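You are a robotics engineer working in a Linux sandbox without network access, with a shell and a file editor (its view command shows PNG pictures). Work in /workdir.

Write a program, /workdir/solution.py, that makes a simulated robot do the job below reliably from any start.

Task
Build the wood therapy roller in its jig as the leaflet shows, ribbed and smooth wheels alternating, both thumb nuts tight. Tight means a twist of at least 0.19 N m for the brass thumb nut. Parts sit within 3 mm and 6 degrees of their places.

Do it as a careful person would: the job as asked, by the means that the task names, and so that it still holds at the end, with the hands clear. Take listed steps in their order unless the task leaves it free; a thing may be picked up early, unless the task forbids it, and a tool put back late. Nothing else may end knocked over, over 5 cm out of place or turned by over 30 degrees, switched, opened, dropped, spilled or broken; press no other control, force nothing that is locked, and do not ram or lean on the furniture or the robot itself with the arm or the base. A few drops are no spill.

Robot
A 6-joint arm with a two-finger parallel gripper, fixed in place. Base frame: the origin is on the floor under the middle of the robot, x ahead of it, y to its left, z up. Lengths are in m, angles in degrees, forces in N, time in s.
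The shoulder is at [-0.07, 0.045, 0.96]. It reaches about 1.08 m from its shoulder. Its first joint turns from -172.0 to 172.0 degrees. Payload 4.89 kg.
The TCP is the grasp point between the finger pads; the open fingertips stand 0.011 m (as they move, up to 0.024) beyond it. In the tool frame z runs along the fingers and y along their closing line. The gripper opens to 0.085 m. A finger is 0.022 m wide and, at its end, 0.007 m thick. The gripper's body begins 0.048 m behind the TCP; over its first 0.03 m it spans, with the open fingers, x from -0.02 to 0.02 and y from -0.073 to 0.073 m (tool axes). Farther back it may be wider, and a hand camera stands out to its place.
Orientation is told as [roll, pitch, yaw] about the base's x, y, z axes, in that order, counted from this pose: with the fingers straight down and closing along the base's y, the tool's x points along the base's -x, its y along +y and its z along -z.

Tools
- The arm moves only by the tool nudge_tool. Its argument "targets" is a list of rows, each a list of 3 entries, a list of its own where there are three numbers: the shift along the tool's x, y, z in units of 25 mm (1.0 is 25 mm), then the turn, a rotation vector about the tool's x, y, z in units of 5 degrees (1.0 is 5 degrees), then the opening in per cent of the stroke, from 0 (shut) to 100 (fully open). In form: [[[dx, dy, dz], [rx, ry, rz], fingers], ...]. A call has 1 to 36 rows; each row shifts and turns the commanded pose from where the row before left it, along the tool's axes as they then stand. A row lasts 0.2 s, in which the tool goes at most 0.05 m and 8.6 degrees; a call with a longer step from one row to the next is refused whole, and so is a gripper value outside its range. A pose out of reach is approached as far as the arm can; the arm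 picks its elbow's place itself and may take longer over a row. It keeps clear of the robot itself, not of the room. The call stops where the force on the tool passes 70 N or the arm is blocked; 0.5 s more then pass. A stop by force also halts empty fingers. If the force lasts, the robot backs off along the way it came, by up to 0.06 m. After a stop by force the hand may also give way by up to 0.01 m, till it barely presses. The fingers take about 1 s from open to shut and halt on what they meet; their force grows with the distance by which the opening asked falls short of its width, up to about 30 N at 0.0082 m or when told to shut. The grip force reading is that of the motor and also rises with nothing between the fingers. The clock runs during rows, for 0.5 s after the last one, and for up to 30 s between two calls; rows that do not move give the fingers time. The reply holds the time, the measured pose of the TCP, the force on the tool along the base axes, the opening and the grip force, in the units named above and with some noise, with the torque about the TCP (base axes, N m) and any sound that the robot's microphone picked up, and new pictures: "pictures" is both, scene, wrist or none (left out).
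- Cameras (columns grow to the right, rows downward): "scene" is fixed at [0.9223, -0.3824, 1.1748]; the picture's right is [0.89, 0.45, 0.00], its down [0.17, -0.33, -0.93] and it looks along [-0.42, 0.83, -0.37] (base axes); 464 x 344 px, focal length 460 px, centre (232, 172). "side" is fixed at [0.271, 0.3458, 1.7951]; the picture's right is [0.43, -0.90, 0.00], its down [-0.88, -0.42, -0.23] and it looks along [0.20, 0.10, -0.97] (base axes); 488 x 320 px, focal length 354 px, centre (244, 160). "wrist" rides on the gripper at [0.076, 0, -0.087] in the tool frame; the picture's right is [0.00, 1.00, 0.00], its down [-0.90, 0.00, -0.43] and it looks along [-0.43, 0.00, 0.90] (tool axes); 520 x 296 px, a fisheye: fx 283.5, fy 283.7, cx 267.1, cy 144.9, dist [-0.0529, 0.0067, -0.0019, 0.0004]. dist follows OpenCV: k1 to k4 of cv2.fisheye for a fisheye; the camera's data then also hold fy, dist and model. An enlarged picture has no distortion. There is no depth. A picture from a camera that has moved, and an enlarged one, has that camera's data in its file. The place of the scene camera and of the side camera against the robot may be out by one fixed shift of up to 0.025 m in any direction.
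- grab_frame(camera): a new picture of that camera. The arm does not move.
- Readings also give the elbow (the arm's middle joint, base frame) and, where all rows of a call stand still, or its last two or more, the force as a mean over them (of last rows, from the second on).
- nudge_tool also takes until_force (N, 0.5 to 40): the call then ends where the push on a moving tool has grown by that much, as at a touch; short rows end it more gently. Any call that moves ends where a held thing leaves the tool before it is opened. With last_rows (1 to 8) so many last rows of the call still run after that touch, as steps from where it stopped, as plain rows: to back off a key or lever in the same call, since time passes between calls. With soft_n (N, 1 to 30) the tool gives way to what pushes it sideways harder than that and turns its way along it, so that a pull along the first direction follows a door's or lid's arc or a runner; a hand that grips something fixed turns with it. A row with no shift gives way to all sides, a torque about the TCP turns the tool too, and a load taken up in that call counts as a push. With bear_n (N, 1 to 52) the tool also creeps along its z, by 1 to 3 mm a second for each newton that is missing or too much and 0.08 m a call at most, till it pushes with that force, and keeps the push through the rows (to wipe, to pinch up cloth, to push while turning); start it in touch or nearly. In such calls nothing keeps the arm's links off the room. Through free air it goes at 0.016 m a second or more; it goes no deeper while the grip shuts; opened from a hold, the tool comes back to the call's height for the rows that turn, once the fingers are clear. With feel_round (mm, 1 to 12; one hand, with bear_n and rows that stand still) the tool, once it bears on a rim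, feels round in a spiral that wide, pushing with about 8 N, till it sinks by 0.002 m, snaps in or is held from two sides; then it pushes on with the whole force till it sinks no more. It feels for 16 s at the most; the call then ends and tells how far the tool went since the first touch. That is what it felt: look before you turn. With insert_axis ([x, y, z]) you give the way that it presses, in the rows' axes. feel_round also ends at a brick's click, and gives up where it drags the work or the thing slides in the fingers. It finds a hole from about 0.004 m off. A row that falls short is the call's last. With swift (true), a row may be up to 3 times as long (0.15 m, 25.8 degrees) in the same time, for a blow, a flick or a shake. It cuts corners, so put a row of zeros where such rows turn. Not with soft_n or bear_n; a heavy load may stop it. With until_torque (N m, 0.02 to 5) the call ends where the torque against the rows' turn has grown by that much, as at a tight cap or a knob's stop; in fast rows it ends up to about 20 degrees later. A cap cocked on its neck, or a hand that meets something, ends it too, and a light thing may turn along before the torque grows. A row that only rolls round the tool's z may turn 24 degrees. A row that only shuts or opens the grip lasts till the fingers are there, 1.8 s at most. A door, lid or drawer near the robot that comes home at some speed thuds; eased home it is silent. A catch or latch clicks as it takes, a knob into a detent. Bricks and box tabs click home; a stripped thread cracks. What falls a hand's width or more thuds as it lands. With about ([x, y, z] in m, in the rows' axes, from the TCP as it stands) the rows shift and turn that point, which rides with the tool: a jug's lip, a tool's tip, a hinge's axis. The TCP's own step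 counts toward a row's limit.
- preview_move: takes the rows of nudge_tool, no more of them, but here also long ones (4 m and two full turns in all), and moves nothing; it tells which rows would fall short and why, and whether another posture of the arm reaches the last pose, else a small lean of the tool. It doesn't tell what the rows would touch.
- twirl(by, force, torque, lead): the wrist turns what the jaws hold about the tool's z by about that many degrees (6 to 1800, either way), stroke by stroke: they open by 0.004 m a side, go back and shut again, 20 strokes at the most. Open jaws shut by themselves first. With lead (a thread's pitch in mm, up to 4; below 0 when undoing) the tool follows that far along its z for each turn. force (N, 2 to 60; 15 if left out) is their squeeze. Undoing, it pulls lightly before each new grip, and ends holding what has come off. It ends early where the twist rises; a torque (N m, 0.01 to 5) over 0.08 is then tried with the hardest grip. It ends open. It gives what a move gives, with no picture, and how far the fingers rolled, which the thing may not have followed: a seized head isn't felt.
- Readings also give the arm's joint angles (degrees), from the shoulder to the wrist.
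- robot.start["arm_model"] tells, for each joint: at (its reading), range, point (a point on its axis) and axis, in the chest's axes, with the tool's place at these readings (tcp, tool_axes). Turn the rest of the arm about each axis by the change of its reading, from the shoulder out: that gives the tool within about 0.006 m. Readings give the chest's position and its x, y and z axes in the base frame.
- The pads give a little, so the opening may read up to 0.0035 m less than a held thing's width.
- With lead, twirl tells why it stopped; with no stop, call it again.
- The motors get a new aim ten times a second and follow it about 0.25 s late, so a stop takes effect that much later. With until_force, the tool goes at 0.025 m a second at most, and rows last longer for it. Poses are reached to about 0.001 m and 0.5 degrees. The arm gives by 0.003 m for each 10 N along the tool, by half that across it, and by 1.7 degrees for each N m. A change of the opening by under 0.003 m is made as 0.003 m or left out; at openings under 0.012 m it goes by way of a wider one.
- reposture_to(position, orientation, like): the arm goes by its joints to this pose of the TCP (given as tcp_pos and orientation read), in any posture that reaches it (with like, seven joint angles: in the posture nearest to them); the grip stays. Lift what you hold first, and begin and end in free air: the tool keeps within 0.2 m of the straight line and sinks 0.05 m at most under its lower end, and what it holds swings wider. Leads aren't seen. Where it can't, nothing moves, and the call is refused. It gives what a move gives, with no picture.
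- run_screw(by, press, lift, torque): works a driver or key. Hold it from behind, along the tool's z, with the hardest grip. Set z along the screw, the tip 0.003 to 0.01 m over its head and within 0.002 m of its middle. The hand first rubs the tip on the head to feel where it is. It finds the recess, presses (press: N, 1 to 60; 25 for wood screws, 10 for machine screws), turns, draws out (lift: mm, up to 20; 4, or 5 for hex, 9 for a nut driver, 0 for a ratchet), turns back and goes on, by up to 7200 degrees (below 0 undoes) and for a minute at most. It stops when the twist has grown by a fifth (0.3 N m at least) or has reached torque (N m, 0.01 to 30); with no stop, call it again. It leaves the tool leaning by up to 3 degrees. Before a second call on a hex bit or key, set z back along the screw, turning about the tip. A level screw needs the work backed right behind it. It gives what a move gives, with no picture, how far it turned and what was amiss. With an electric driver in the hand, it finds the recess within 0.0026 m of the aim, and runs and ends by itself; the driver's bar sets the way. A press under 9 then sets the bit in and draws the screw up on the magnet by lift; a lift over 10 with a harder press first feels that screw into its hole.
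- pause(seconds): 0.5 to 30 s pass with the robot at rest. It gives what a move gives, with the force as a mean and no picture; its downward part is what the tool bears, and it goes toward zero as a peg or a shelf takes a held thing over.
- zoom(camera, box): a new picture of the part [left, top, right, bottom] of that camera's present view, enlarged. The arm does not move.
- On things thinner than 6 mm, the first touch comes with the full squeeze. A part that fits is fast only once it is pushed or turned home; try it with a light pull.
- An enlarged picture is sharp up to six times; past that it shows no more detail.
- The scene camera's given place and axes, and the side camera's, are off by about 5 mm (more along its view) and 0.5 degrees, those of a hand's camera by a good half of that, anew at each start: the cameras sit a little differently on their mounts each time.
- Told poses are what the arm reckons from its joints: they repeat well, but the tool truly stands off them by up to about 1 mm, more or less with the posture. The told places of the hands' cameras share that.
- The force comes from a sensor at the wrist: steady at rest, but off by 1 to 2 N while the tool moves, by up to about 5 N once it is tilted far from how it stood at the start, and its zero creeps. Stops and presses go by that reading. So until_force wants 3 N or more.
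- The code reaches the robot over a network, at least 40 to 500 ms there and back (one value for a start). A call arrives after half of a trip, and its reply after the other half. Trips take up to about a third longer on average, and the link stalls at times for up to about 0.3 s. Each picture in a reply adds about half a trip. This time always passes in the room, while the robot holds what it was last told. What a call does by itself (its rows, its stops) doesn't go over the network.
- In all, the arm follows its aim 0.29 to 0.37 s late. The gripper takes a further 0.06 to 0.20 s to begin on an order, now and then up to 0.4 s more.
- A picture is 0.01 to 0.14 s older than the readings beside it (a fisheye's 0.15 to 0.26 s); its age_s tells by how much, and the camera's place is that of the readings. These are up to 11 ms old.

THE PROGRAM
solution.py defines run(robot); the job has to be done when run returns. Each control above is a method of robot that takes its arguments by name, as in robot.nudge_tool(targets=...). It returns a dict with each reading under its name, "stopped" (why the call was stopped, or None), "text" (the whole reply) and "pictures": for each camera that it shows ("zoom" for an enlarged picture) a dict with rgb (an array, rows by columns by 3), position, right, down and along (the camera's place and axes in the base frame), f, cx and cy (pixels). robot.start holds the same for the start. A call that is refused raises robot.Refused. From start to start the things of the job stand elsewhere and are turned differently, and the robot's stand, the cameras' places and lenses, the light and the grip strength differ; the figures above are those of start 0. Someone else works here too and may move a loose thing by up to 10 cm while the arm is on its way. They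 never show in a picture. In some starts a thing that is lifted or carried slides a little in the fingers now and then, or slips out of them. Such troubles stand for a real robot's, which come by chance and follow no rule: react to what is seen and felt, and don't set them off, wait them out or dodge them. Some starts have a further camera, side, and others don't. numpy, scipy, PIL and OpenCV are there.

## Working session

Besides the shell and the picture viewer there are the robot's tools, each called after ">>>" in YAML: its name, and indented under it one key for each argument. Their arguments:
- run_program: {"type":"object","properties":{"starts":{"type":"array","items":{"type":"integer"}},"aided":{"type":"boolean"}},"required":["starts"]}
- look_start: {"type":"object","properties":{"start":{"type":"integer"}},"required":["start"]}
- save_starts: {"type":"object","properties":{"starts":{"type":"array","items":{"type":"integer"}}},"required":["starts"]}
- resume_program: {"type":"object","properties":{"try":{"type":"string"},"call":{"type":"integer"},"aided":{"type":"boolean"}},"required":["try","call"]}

Start 0 reads:
clock: 0.0
tcp_pos: [0.0714, 0.4411, 1.0636]
orientation: [0.1, -0.1, 0.0]
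force: [0.0, 0.0, 0.0]
wrist_torque: [0.0, 0.0, 0.0]
grip_width: 0.0853
gripper_force: 0.1
joint angles: [70.9, -8.7, 0.0, 109.7, 101.0, 90.0, 70.8]
elbow: [0.032, -0.059, 1.3799]
chest position: [0.0001, 0.0, 0.9599]
chest axes: [[1.0, 0.0, 0.0], [0.0, 1.0, 0.0], [0.0, 0.0, 1.0]]
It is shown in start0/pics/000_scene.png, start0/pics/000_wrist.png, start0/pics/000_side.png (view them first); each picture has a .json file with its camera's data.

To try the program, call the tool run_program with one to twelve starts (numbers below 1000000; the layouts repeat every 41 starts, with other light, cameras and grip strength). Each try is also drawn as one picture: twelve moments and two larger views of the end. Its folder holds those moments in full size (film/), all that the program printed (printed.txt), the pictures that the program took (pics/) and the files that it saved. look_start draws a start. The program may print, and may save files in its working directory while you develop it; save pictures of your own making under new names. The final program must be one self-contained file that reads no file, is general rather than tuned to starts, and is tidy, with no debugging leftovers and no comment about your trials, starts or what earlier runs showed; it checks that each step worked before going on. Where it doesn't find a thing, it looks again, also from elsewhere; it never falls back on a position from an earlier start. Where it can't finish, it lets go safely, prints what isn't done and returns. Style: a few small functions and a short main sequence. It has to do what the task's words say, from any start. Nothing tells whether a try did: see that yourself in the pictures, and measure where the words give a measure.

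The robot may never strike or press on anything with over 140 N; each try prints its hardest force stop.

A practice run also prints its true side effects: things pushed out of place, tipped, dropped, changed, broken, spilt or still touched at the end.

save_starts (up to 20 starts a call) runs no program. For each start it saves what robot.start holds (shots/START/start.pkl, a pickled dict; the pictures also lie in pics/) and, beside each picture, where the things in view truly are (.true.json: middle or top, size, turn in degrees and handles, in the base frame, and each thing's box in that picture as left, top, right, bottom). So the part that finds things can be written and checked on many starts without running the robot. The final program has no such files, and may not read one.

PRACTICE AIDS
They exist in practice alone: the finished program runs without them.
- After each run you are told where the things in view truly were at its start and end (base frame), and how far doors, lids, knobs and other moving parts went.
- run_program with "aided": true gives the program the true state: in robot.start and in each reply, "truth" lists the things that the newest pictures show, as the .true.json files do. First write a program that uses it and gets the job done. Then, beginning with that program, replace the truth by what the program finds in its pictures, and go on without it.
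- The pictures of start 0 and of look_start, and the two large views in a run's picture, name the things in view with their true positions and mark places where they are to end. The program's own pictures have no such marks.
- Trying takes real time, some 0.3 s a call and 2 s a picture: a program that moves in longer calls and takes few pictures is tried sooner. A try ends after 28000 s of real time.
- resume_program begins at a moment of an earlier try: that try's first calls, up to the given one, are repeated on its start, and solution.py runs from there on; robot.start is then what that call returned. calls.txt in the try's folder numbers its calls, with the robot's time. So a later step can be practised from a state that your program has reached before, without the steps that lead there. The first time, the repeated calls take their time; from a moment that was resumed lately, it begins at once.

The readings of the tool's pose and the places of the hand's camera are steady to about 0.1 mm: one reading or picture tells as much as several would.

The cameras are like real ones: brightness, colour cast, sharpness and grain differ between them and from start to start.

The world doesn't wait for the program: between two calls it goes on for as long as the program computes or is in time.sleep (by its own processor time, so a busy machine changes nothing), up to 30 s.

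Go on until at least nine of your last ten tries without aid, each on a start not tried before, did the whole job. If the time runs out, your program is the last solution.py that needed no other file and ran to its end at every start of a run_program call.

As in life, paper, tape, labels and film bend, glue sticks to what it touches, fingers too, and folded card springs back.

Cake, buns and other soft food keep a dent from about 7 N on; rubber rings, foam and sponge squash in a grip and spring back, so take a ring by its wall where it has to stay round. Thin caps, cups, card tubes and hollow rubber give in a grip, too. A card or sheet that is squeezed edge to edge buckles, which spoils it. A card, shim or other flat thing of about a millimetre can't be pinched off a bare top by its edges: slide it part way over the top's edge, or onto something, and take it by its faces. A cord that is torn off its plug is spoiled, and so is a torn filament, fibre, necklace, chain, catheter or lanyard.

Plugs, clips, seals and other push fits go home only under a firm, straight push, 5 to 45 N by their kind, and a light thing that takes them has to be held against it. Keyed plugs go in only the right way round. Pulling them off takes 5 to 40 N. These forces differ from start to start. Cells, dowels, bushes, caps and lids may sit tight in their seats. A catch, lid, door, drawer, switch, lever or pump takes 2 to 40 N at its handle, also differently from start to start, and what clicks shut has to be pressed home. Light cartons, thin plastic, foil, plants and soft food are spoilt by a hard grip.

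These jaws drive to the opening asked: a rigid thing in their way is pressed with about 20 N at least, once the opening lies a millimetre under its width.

```bash
cd /workdir; ls -laR . | head -50; cat start0/pics/*.json; nproc; python3 -V
```

```text
.:
total 16
drwxr-xr-x  4 agent agent 4096 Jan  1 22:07 .
drwxr-xr-x 22 root  root  4096 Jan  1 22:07 ..
drwxr-xr-x  2 agent agent 4096 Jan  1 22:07 pics
drwxr-xr-x  3 agent agent 4096 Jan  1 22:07 start0

./pics:
total 8
drwxr-xr-x 2 agent agent 4096 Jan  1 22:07 .
drwxr-xr-x 4 agent agent 4096 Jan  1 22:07 ..

./start0:
total 12
drwxr-xr-x 3 agent agent 4096 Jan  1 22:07 .
drwxr-xr-x 4 agent agent 4096 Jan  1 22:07 ..
drwxr-xr-x 2 agent agent 4096 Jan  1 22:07 pics

./start0/pics:
total 900
drwxr-xr-x 2 agent agent   4096 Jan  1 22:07 .
drwxr-xr-x 3 agent agent   4096 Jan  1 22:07 ..
-rw-r--r-- 1 agent agent    197 Jan  1  1970 000_scene.json
-rw-r--r-- 1 agent agent 281964 Jan  1  1970 000_scene.png
-rw-r--r-- 1 agent agent    195 Jan  1  1970 000_side.json
-rw-r--r-- 1 agent agent 335259 Jan  1  1970 000_side.png
-rw-r--r-- 1 agent agent    270 Jan  1  1970 000_wrist.json
-rw-r--r-- 1 agent agent 281118 Jan  1  1970 000_wrist.png
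{"position": [0.9223, -0.3824, 1.1748], "right": [0.8909, 0.4543, 0.0], "down": [0.169, -0.3315, -0.9282], "along": [-0.4216, 0.8269, -0.3721], "f": 460.4, "cx": 232.0, "cy": 172.0, "age_s": 0.062}{"position": [0.271, 0.3458, 1.7951], "right": [0.4291, -0.9033, 0.0], "down": [-0.88, -0.4181, -0.2252], "along": [0.2034, 0.0966, -0.9743], "f": 354.5, "cx": 244.0, "cy": 160.0, "age_s": 0.053}{"position": [-0.0055, 0.4415, 1.1505], "right": [-0.0004, 1.0, 0.0008], "down": [0.9018, 0.0, 0.4319], "along": [0.4319, 0.0009, -0.9018], "f": 283.5, "cx": 267.1, "cy": 144.9, "fy": 283.7, "dist": [-0.0529, 0.0067, -0.0019, 0.0004], "model": "fisheye", "age_s": 0.232}2
Python 3.13.15
```

View /workdir/start0/pics/000_scene.png

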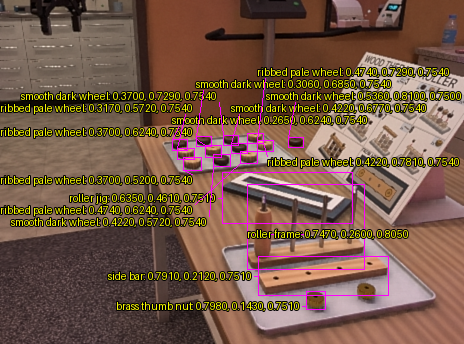

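View /workdir/start0/pics/000_wrist.png

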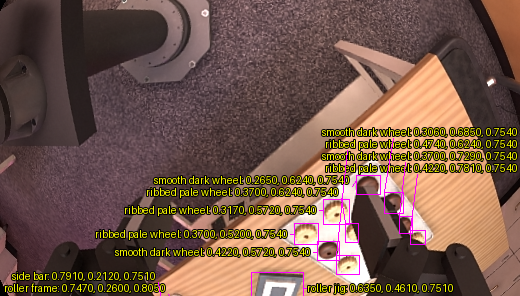

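View /workdir/start0/pics/000_side.png

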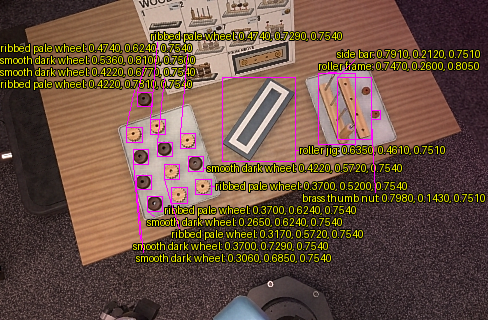

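>>> save_starts:
  starts: [0,1,2,3,4,5,6,7,8,9,10,11,12,13,14,15,16,17,18,19]

```text
shots/0: start.pkl, pics/000_scene.true.json, pics/000_wrist.true.json, pics/000_side.true.json
shots/1: start.pkl, pics/000_scene.true.json, pics/000_wrist.true.json, pics/000_side.true.json
shots/2: start.pkl, pics/000_scene.true.json, pics/000_wrist.true.json, pics/000_side.true.json
shots/3: start.pkl, pics/000_scene.true.json, pics/000_wrist.true.json, pics/000_side.true.json
shots/4: start.pkl, pics/000_scene.true.json, pics/000_wrist.true.json, pics/000_side.true.json
shots/5: start.pkl, pics/000_scene.true.json, pics/000_wrist.true.json, pics/000_side.true.json
shots/6: start.pkl, pics/000_scene.true.json, pics/000_wrist.true.json, pics/000_side.true.json
shots/7: start.pkl, pics/000_scene.true.json, pics/000_wrist.true.json, pics/000_side.true.json
shots/8: start.pkl, pics/000_scene.true.json, pics/000_wrist.true.json, pics/000_side.true.json
shots/9: start.pkl, pics/000_scene.true.json, pics/000_wrist.true.json, pics/000_side.true.json
shots/10: start.pkl, pics/000_scene.true.json, pics/000_wrist.true.json, pics/000_side.true.json
shots/11: start.pkl, pics/000_scene.true.json, pics/000_wrist.true.json, pics/000_side.true.json
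shots/12: start.pkl, pics/000_scene.true.json, pics/000_wrist.true.json, pics/000_side.true.json
shots/13: start.pkl, pics/000_scene.true.json, pics/000_wrist.true.json, pics/000_side.true.json
shots/14: start.pkl, pics/000_scene.true.json, pics/000_wrist.true.json, pics/000_side.true.json
shots/15: start.pkl, pics/000_scene.true.json, pics/000_wrist.true.json, pics/000_side.true.json
shots/16: start.pkl, pics/000_scene.true.json, pics/000_wrist.true.json, pics/000_side.true.json
shots/17: start.pkl, pics/000_scene.true.json, pics/000_wrist.true.json, pics/000_side.true.json
shots/18: start.pkl, pics/000_scene.true.json, pics/000_wrist.true.json, pics/000_side.true.json
shots/19: start.pkl, pics/000_scene.true.json, pics/000_wrist.true.json, pics/000_side.true.json
```

```bash
cd /workdir; cat > solution.py <<'E'
import numpy as np, pickle
from PIL import Image
def run(robot):
    s=robot.start
    for k,v in s.items():
        if k!='pictures': print(k,v)
    print({k:{a:b for a,b in v.items() if a!='rgb'} for k,v in s['pictures'].items()})
    print([m for m in dir(robot) if not m.startswith('_')])
    for i,(c,b) in enumerate([('scene',[300,45,464,225]),('scene',[340,50,464,140]),('scene',[300,110,440,215]),('scene',[215,165,445,335]),('scene',[240,175,380,280]),('scene',[220,160,370,230]),('side',[130,0,300,95]),('side',[215,65,405,170]),('side',[305,65,405,150]),('side',[215,70,305,165])]):
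        r=robot.zoom(camera=c,box=b)
        p=r['pictures']['zoom']
        print(p['rgb'].shape,{a:b for a,b in p.items() if a!='rgb'}, r['text'])
E
```

```text
(no output)
```

>>> run_program:
  starts: [0]
  aided: true

```text
start 0: the program ran to its end; ended at 5 s after 10 calls; force stops 0; side effects: none; picture: runs/002_start0/film.png
truly, at the start (base frame, m): roller jig middle [0.635, 0.461, 0.751], turned 172.0 degrees; roller frame middle [0.747, 0.26, 0.805], turned 42.0 degrees; side bar middle [0.791, 0.212, 0.751], turned 42.0 degrees; ribbed pale wheel middle [0.37, 0.624, 0.754], turned -45.0 degrees; smooth dark wheel middle [0.265, 0.624, 0.754], turned -45.0 degrees; ribbed pale wheel middle [0.422, 0.781, 0.754], turned -45.0 degrees; smooth dark wheel middle [0.422, 0.677, 0.754], turned -45.0 degrees; ribbed pale wheel middle [0.37, 0.52, 0.754], turned -45.0 degrees; smooth dark wheel middle [0.536, 0.81, 0.75], turned 72.0 degrees; ribbed pale wheel middle [0.317, 0.572, 0.754], turned -45.0 degrees; smooth dark wheel middle [0.37, 0.729, 0.754], turned -45.0 degrees; ribbed pale wheel middle [0.474, 0.624, 0.754], turned -45.0 degrees; smooth dark wheel middle [0.306, 0.685, 0.754], turned 31.0 degrees; ribbed pale wheel middle [0.474, 0.729, 0.754], turned -45.0 degrees; smooth dark wheel middle [0.422, 0.572, 0.754], turned -45.0 degrees; brass thumb nut middle [0.798, 0.143, 0.751], turned -48.0 degrees
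truly, at the end (base frame, m): roller jig middle [0.635, 0.461, 0.751], turned 172.0 degrees; roller frame middle [0.747, 0.26, 0.805], turned 42.0 degrees; side bar middle [0.791, 0.212, 0.751], turned 42.0 degrees; ribbed pale wheel middle [0.37, 0.624, 0.754], turned -45.0 degrees; smooth dark wheel middle [0.265, 0.624, 0.754], turned -45.0 degrees; ribbed pale wheel middle [0.422, 0.781, 0.754], turned -45.0 degrees; smooth dark wheel middle [0.422, 0.677, 0.754], turned -45.0 degrees; ribbed pale wheel middle [0.37, 0.52, 0.754], turned -45.0 degrees; smooth dark wheel middle [0.536, 0.81, 0.75], turned 72.0 degrees; ribbed pale wheel middle [0.317, 0.572, 0.754], turned -45.0 degrees; smooth dark wheel middle [0.37, 0.729, 0.754], turned -45.0 degrees; ribbed pale wheel middle [0.474, 0.624, 0.754], turned -45.0 degrees; smooth dark wheel middle [0.306, 0.685, 0.754], turned 31.0 degrees; ribbed pale wheel middle [0.474, 0.729, 0.754], turned -45.0 degrees; smooth dark wheel middle [0.422, 0.572, 0.754], turned -45.0 degrees; brass thumb nut middle [0.798, 0.143, 0.751], turned -48.0 degrees
'along': array([-0.4216,  0.8269, -0.3721]), 'f': 1722.8, 'cx': -404.1, 'cy': 460.1, 'age_s': 0.056} 3.74 times; it has an f, cx and cy of its own
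(344, 464, 3) {'position': array([ 0.9223, -0.3824,  1.1748]), 'right': array([0.8909, 0.4543, 0.    ]), 'down': array([ 0.169 , -0.3315, -0.9282]), 'along': array([-0.4216,  0.8269, -0.3721]), 'f': 1508.3, 'cx': -220.1, 'cy': 203.1, 'age_s': 0.06} 3.28 times; it has an f, cx and cy of its own
(344, 464, 3) {'position': array([ 0.9223, -0.3824,  1.1748]), 'right': array([0.8909, 0.4543, 0.    ]), 'down': array([ 0.169 , -0.3315, -0.9282]), 'along': array([-0.4216,  0.8269, -0.3721]), 'f': 928.8, 'cx': 34.3, 'cy': 14.6, 'age_s': 0.092} 2.02 times; it has an f, cx and cy of its own
(344, 464, 3) {'position': array([ 0.9223, -0.3824,  1.1748]), 'right': array([0.8909, 0.4543, 0.    ]), 'down': array([ 0.169 , -0.3315, -0.9282]), 'along': array([-0.4216,  0.8269, -0.3721]), 'f': 1508.3, 'cx': -23.5, 'cy': -9.8, 'age_s': 0.056} 3.28 times; it has an f, cx and cy of its own
(344, 464, 3) {'position': array([ 0.9223, -0.3824,  1.1748]), 'right': array([0.8909, 0.4543, 0.    ]), 'down': array([ 0.169 , -0.3315, -0.9282]), 'along': array([-0.4216,  0.8269, -0.3721]), 'f': 1424.1, 'cx': 37.1, 'cy': 100.9, 'age_s': 0.087} 3.09 times; it has an f, cx and cy of its own
(320, 488, 3) {'position': array([0.271 , 0.3458, 1.7951]), 'right': array([ 0.4291, -0.9033,  0.    ]), 'down': array([-0.88  , -0.4181, -0.2252]), 'along': array([ 0.2034,  0.0966, -0.9743]), 'f': 1017.5, 'cx': 327.2, 'cy': 459.3, 'age_s': 0.043} 2.87 times; it has an f, cx and cy of its own
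(320, 488, 3) {'position': array([0.271 , 0.3458, 1.7951]), 'right': array([ 0.4291, -0.9033,  0.    ]), 'down': array([-0.88  , -0.4181, -0.2252]), 'along': array([ 0.2034,  0.0966, -0.9743]), 'f': 910.4, 'cx': 74.5, 'cy': 269.2, 'age_s': 0.064} 2.57 times; it has an f, cx and cy of its own
(320, 488, 3) {'position': array([0.271 , 0.3458, 1.7951]), 'right': array([ 0.4291, -0.9033,  0.    ]), 'down': array([-0.88  , -0.4181, -0.2252]), 'along': array([ 0.2034,  0.0966, -0.9743]), 'f': 1334.5, 'cx': -173.9, 'cy': 357.6, 'age_s': 0.068} 3.76 times; it has an f, cx and cy of its own
(320, 488, 3) {'position': array([0.271 , 0.3458, 1.7951]), 'right': array([ 0.4291, -0.9033,  0.    ]), 'down': array([-0.88  , -0.4181, -0.2252]), 'along': array([ 0.2034,  0.0966, -0.9743]), 'f': 1194.0, 'cx': 190.1, 'cy': 303.2, 'age_s': 0.09} 3.37 times; it has an f, cx and cy of its own
```

```bash
cd /workdir; ls -R runs | head -60; head -c 7000 runs/002_start0/printed.txt; echo; cat shots/0/pics/000_side.true.json
```

```text
runs:
002_start0

runs/002_start0:
calls.txt
film
film.png
pics
printed.txt
solution.py

runs/002_start0/film:
00_0s.png
01_0s.png
02_0s.png
03_0s.png
04_0s.png
05_0s.png
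06_5s.png
07_5s.png
08_5s.png
09_5s.png
10_5s.png
11_5s.png

runs/002_start0/pics:
000_scene.json
000_scene.png
000_side.json
000_side.png
000_wrist.json
000_wrist.png
001_zoom.json
001_zoom.png
002_zoom.json
002_zoom.png
003_zoom.json
003_zoom.png
004_zoom.json
004_zoom.png
005_zoom.json
005_zoom.png
006_zoom.json
006_zoom.png
007_zoom.json
007_zoom.png
008_zoom.json
008_zoom.png
009_zoom.json
009_zoom.png
010_zoom.json
010_zoom.png
stopped None
text clock: 0.0
tcp_pos: [0.0714, 0.4411, 1.0636]
orientation: [0.1, -0.1, 0.0]
force: [0.0, 0.0, 0.0]
wrist_torque: [0.0, 0.0, 0.0]
grip_width: 0.0853
gripper_force: 0.1
joint angles: [70.9, -8.7, 0.0, 109.7, 101.0, 90.0, 70.8]
elbow: [0.032, -0.059, 1.3799]
chest position: [0.0001, 0.0, 0.9599]
chest axes: [[1.0, 0.0, 0.0], [0.0, 1.0, 0.0], [0.0, 0.0, 1.0]]
clock 0.0
tcp_pos [0.0714, 0.4411, 1.0636]
orientation [0.1, -0.1, 0.0]
force [0.0, 0.0, 0.0]
wrist_torque [0.0, 0.0, 0.0]
grip_width 0.0853
gripper_force 0.1
joint angles [70.9, -8.7, 0.0, 109.7, 101.0, 90.0, 70.8]
elbow [0.032, -0.059, 1.3799]
chest position [0.0001, 0.0, 0.9599]
chest axes [[1.0, 0.0, 0.0], [0.0, 1.0, 0.0], [0.0, 0.0, 1.0]]
truth [{'name': 'roller jig', 'centre': [0.635, 0.461, 0.751], 'size': [0.26, 0.1, 0.023], 'yaw': 172.0, 'tilt': 0, 'foot_top_z': [0.74, 0.763]}, {'name': 'roller frame', 'centre': [0.747, 0.26, 0.805], 'size': [0.2, 0.034, 0.121], 'yaw': 42.0, 'tilt': 0, 'foot_top_z': [0.744, 0.865]}, {'name': 'side bar', 'centre': [0.791, 0.212, 0.751], 'size': [0.2, 0.034, 0.014], 'yaw': 42.0, 'tilt': 0, 'foot_top_z': [0.744, 0.758]}, {'name': 'ribbed pale wheel', 'centre': [0.37, 0.624, 0.754], 'size': [0.044, 0.042, 0.02], 'yaw': -45.0, 'tilt': 0, 'foot_top_z': [0.744, 0.764]}, {'name': 'smooth dark wheel', 'centre': [0.265, 0.624, 0.754], 'size':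 [0.043, 0.041, 0.02], 'yaw': -45.0, 'tilt': 0, 'foot_top_z': [0.744, 0.764]}, {'name': 'ribbed pale wheel', 'centre': [0.422, 0.781, 0.754], 'size': [0.044, 0.042, 0.02], 'yaw': -45.0, 'tilt': 0, 'foot_top_z': [0.744, 0.764]}, {'name': 'smooth dark wheel', 'centre': [0.422, 0.677, 0.754], 'size': [0.043, 0.041, 0.02], 'yaw': -45.0, 'tilt': 0, 'foot_top_z': [0.744, 0.764]}, {'name': 'ribbed pale wheel', 'centre': [0.37, 0.52, 0.754], 'size': [0.044, 0.042, 0.02], 'yaw': -45.0, 'tilt': 0, 'foot_top_z': [0.744, 0.764]}, {'name': 'smooth dark wheel', 'centre': [0.536, 0.81, 0.75], 'size': [0.043, 0.041, 0.02], 'yaw': 72.0, 'tilt': 0, 'foot_top_z': [0.74, 0.76]}, {'name': 'ribbed pale wheel', 'centre': [0.317, 0.572, 0.754], 'size': [0.044, 0.042, 0.02], 'yaw': -45.0, 'tilt': 0, 'foot_top_z': [0.744, 0.764]}, {'name': 'smooth dark wheel', 'centre': [0.37, 0.729, 0.754], 'size': [0.043, 0.041, 0.02], 'yaw': -45.0, 'tilt': 0, 'foot_top_z': [0.744, 0.764]}, {'name': 'ribbed pale wheel', 'centre': [0.474, 0.624, 0.754], 'size': [0.044, 0.042, 0.02], 'yaw': -45.0, 'tilt': 0, 'foot_top_z': [0.744, 0.764]}, {'name': 'smooth dark wheel', 'centre': [0.306, 0.685, 0.754], 'size': [0.043, 0.041, 0.02], 'yaw': 31.0, 'tilt': 0, 'foot_top_z': [0.744, 0.764]}, {'name': 'ribbed pale wheel', 'centre': [0.474, 0.729, 0.754], 'size': [0.044, 0.042, 0.02], 'yaw': -45.0, 'tilt': 0, 'foot_top_z': [0.744, 0.764]}, {'name': 'smooth dark wheel', 'centre': [0.422, 0.572, 0.754], 'size': [0.043, 0.041, 0.02], 'yaw': -45.0, 'tilt': 0, 'foot_top_z': [0.744, 0.764]}, {'name': 'brass thumb nut', 'centre': [0.798, 0.143, 0.751], 'size': [0.026, 0.025, 0.015], 'yaw': -48.0, 'tilt': 0, 'foot_top_z': [0.744, 0.759]}]
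arm_model {'at': [70.86, -8.74, 0.0, 109.72, 101.04, 90.04, 70.82], 'range': [[-170.0, 170.0], [-95.0, 112.0], [0.0, 0.0], [2.0, 164.0], [-66.0, 273.0], [-170.0, 170.0], [-175.0, 175.0]], 'point': [[0.06, 0.0, 0.0], [-0.0704, 0.0453, 0.0], [-0.0704, 0.0453, 0.0], [0.0322, -0.0587, 0.4201], [0.1584, 0.3048, 0.3454], [0.0384, 0.3465, 0.3454], [0.0713, 0.441, 0.2456]], 'axis': [[0.0, 0.0, 1.0], [-0.9447, 0.328, 0.0], [0.0, 0.0, 0.0], [-0.9447, 0.328, 0.0], [0.9447, -0.328, 0.0], [-0.328, -0.9447, -0.0012], [0.0011, 0.0009, -1.0]], 'slides': [False, False, False, False, False, False, False], 'tcp': [0.0715, 0.4411, 0.1035], 'tool_axes': [[-1.0, -0.0006, -0.0011], [-0.0006, 1.0, 0.0009], [0.0011, 0.0009, -1.0]]}
{'scene': {'position': array([ 0.9223, -0.3824,  1.1748]), 'right': array([0.8909, 0.4543, 0.    ]), 'down': array([ 0.169 , -0.3315, -0.9282]), 'along': array([-0.4216,  0.8269, -0.3721]), 'f': 460.4, 'cx': 232.0, 'cy': 172.0, 'age_s': 0.062}, 'wrist': {'position': array([-0.0055,  0.4415,  1.1505]), 'right': array([-4.e-04,  1.e+00,  8.e-04]), 'down': array([0.9018, 0.    , 0.4319]), 'along': array([ 4.319e-01,  9.000e-04, -9.018e-01]), 'f': 283.5, 'cx': 267.1, 'cy': 144.9, 'fy': 283.7, 'dist': array([-0.0529,  0.0067, -0.0019,  0.0004]), 'model': 'fisheye', 'age_s': 0.232}, 'side': {'position': array([0.271 , 0.3458, 1.7951]), 'right': array([ 0.4291, -0.9033,  0.    ]), 'down': array([-0.88  , -0.4181, -0.2252]), 'along': array([ 0.2034,  0.0966, -0.9743]), 'f': 354.5, 'cx': 244.0, 'cy': 160.0, 'age_s': 0.053}}
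['Refused', 'start']
(344, 464, 3) {'position': array([ 0.9223, -0.3824,  1.1748]), 'right': array([0.8909, 0.4543, 0.    ]), 'down': array([ 0.169 , -0.3315, -0.9282]), 'along': array([-0.4216,  0.8269, -0.3721]), 'f': 879.9, 'cx': 20.6, 'cy': 242.7, 'age_s': 0.061} 1.91 times; it has an f, cx and cy of its own
(344, 464, 3) {'position': array([ 0.9223, -0.3824,  1.1748]), 'right': array([0.8909, 0.4543, 0.    ]), 'down': array([ 0.169 , -0.3315, -0.9282]), 'along': array([-0.4216,  0.8269, -0.3721]), 'f': 1722.8, 'cx': -404.1, 'cy': 460.1, 'age_s': 0.056} 3.74 times; it has an f, cx and cy of its own
(344, 464, 3) {'position': array([ 0.9223, -0.3824,  1.1748]), 'right': array([0.8909, 0.4543, 0.    ]), 'down': array([ 0.169 , -0.3315, -0.9282]), 'along': array([-0.4216,  0.8269, -0.3721]), 'f': 1508.3, 'cx': -220.1, 'cy': 203.1, 'age_s': 0.06} 3.28 times; it has an f, cx and cy of its own
(344, 464, 3) {'position': array([ 0.9223, -0.3824,  1.1748]), 'right': array([0.8909, 0.4543, 0.    ]), 'down': array([ 0.169 , -0.3315, -0.9282]), 'along': array([-0.4216,  0.8269, -0.3721]), 'f': 928.8, 'cx': 34.3, 'cy': 14.6, 'age_s': 0.092} 2.02 times; it has an f, cx and cy of its own
(344, 464, 3) {'position': array([ 0.9223, -0.3824,  1.1748]), 'right': array([0.8909, 0.4543, 0.    ]), 'down': array([ 0.169 , -0.3315, -0.9282]), 'along': array([-0.4216,  0.8269, -0.3721]), 'f': 1508.3, 'cx': -23.5, 'cy': -9.8, 'age_s': 0.056} 3.28 times; it has an f, cx and cy of its own
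(344, 464, 3) {'position': array([ 0.9223, -0.3824,  1.1748]), 'right': array([0.8909, 0.4543, 0.    ]), 'down': array([ 0.169 , -0.3315, -0.9282]), 'along': array([-0.4216,  0.8269, -0.3721]), 'f': 1424.1, 'cx': 37.1, 'cy': 100.9, 'age_s': 0.087} 3.09 times; it has an f, cx and cy of its own
(320, 488, 3) {'position': array([0.271 , 0.3458, 1.7951]), 'right': array([ 0.4291, -0.9033,  0.    ]), 'down': array([-0.88  , -0.4181, -0.2252]), 'along': array([ 0.2034,  0.0966, -0.9743]), 'f': 1017.5, 'cx': 327.2, 'cy': 459.3, 'age_s': 0.043} 2.87 times; it has an f, cx and cy of its own
(320, 488, 3) {'position': array([0.271 , 0.3458, 1.7951]), 'right': array([ 0.4291, -0.9033,  0.    ]), 'down': array([-0.88  , -0.4181, -0.2252]), 'along': array([ 0.2034,  0.0966, -0.9743]), 'f': 910.4, 'cx': 74.5, 'cy': 269.2, 'age_s': 0.064} 2.57 times; it has an f, cx and cy of its own
(320, 488, 
{"time_s": 0.0, "things": [{"name": "roller jig", "centre": [0.635, 0.461, 0.751], "size": [0.26, 0.1, 0.023], "yaw": 172.0, "tilt": 0, "foot_top_z": [0.74, 0.763], "box": [222, 77, 295, 161]}, {"name": "roller frame", "centre": [0.747, 0.26, 0.805], "size": [0.2, 0.034, 0.121], "yaw": 42.0, "tilt": 0, "foot_top_z": [0.744, 0.865], "box": [318, 73, 355, 144]}, {"name": "side bar", "centre": [0.791, 0.212, 0.751], "size": [0.2, 0.034, 0.014], "yaw": 42.0, "tilt": 0, "foot_top_z": [0.744, 0.758], "box": [337, 77, 371, 139]}, {"name": "ribbed pale wheel", "centre": [0.37, 0.624, 0.754], "size": [0.044, 0.042, 0.02], "yaw": -45.0, "tilt": 0, "foot_top_z": [0.744, 0.764], "box": [164, 164, 179, 179]}, {"name": "smooth dark wheel", "centre": [0.265, 0.624, 0.754], "size": [0.043, 0.041, 0.02], "yaw": -45.0, "tilt": 0, "foot_top_z": [0.744, 0.764], "box": [147, 196, 162, 211]}, {"name": "ribbed pale wheel",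 "centre": [0.422, 0.781, 0.754], "size": [0.044, 0.042, 0.02], "yaw": -45.0, "tilt": 0, "foot_top_z": [0.744, 0.764], "box": [126, 127, 142, 142]}, {"name": "smooth dark wheel", "centre": [0.422, 0.677, 0.754], "size": [0.043, 0.041, 0.02], "yaw": -45.0, "tilt": 0, "foot_top_z": [0.744, 0.764], "box": [157, 142, 172, 156]}, {"name": "ribbed pale wheel", "centre": [0.37, 0.52, 0.754], "size": [0.044, 0.042, 0.02], "yaw": -45.0, "tilt": 0, "foot_top_z": [0.744, 0.764], "box": [195, 179, 211, 194]}, {"name": "smooth dark wheel", "centre": [0.536, 0.81, 0.75], "size": [0.043, 0.041, 0.02], "yaw": 72.0, "tilt": 0, "foot_top_z": [0.74, 0.76], "box": [137, 92, 152, 106]}, {"name": "ribbed pale wheel", "centre": [0.317, 0.572, 0.754], "size": [0.044, 0.042, 0.02], "yaw": -45.0, "tilt": 0, "foot_top_z": [0.744, 0.764], "box": [171, 187, 187, 203]}, {"name": "smooth dark wheel", "centre": [0.37, 0.729, 0.754], "size": [0.043, 0.041, 0.02], "yaw": -45.0, "tilt": 0, "foot_top_z": [0.744, 0.764], "box": [133, 149, 148, 164]}, {"name": "ribbed pale wheel", "centre": [0.474, 0.624, 0.754], "size": [0.044, 0.042, 0.02], "yaw": -45.0, "tilt": 0, "foot_top_z": [0.744, 0.764], "box": [180, 133, 195, 148]}, {"name": "smooth dark wheel", "centre": [0.306, 0.685, 0.754], "size": [0.043, 0.041, 0.02], "yaw": 31.0, "tilt": 0, "foot_top_z": [0.744, 0.764], "box": [136, 175, 151, 189]}, {"name": "ribbed pale wheel", "centre": [0.474, 0.729, 0.754], "size": [0.044, 0.042, 0.02], "yaw": -45.0, "tilt": 0, "foot_top_z": [0.744, 0.764], "box": [150, 119, 165, 134]}, {"name": "smooth dark wheel", "centre": [0.422, 0.572, 0.754], "size": [0.043, 0.041, 0.02], "yaw": -45.0, "tilt": 0, "foot_top_z": [0.744, 0.764], "box": [188, 156, 203, 171]}, {"name": "brass thumb nut", "centre": [0.798, 0.143, 0.751],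 "size": [0.026, 0.025, 0.015], "yaw": -48.0, "tilt": 0, "foot_top_z": [0.744, 0.759], "box": [371, 110, 380, 119]}]}
```

```bash
cd /workdir; mkdir -p tmp; cat > mont.py <<'E'
import sys
from PIL import Image
def mont(files,out,cols=2,scale=1.0):
    ims=[Image.open(f).convert('RGB') if isinstance(f,str) else Image.fromarray(f) for f in files]
    ims=[i.resize((int(i.width*scale),int(i.height*scale)),Image.LANCZOS) for i in ims]
    w=max(i.width for i in ims);h=max(i.height for i in ims)
    rows=(len(ims)+cols-1)//cols
    M=Image.new('RGB',(w*cols,h*rows))
    for k,i in enumerate(ims): M.paste(i,((k%cols)*w,(k//cols)*h))
    M.save(out)
if __name__=='__main__':
    mont(sys.argv[4:],sys.argv[1],int(sys.argv[2]),float(sys.argv[3]))
E
P=runs/002_start0/pics; python3 mont.py tmp/a.png 2 1.6 $P/001_zoom.png $P/002_zoom.png $P/003_zoom.png $P/007_zoom.png;  python3 mont.py tmp/b.png 3 1.3 $P/004_zoom.png $P/005_zoom.png $P/006_zoom.png $P/008_zoom.png $P/009_zoom.png $P/010_zoom.png
```

```text
(no output)
```

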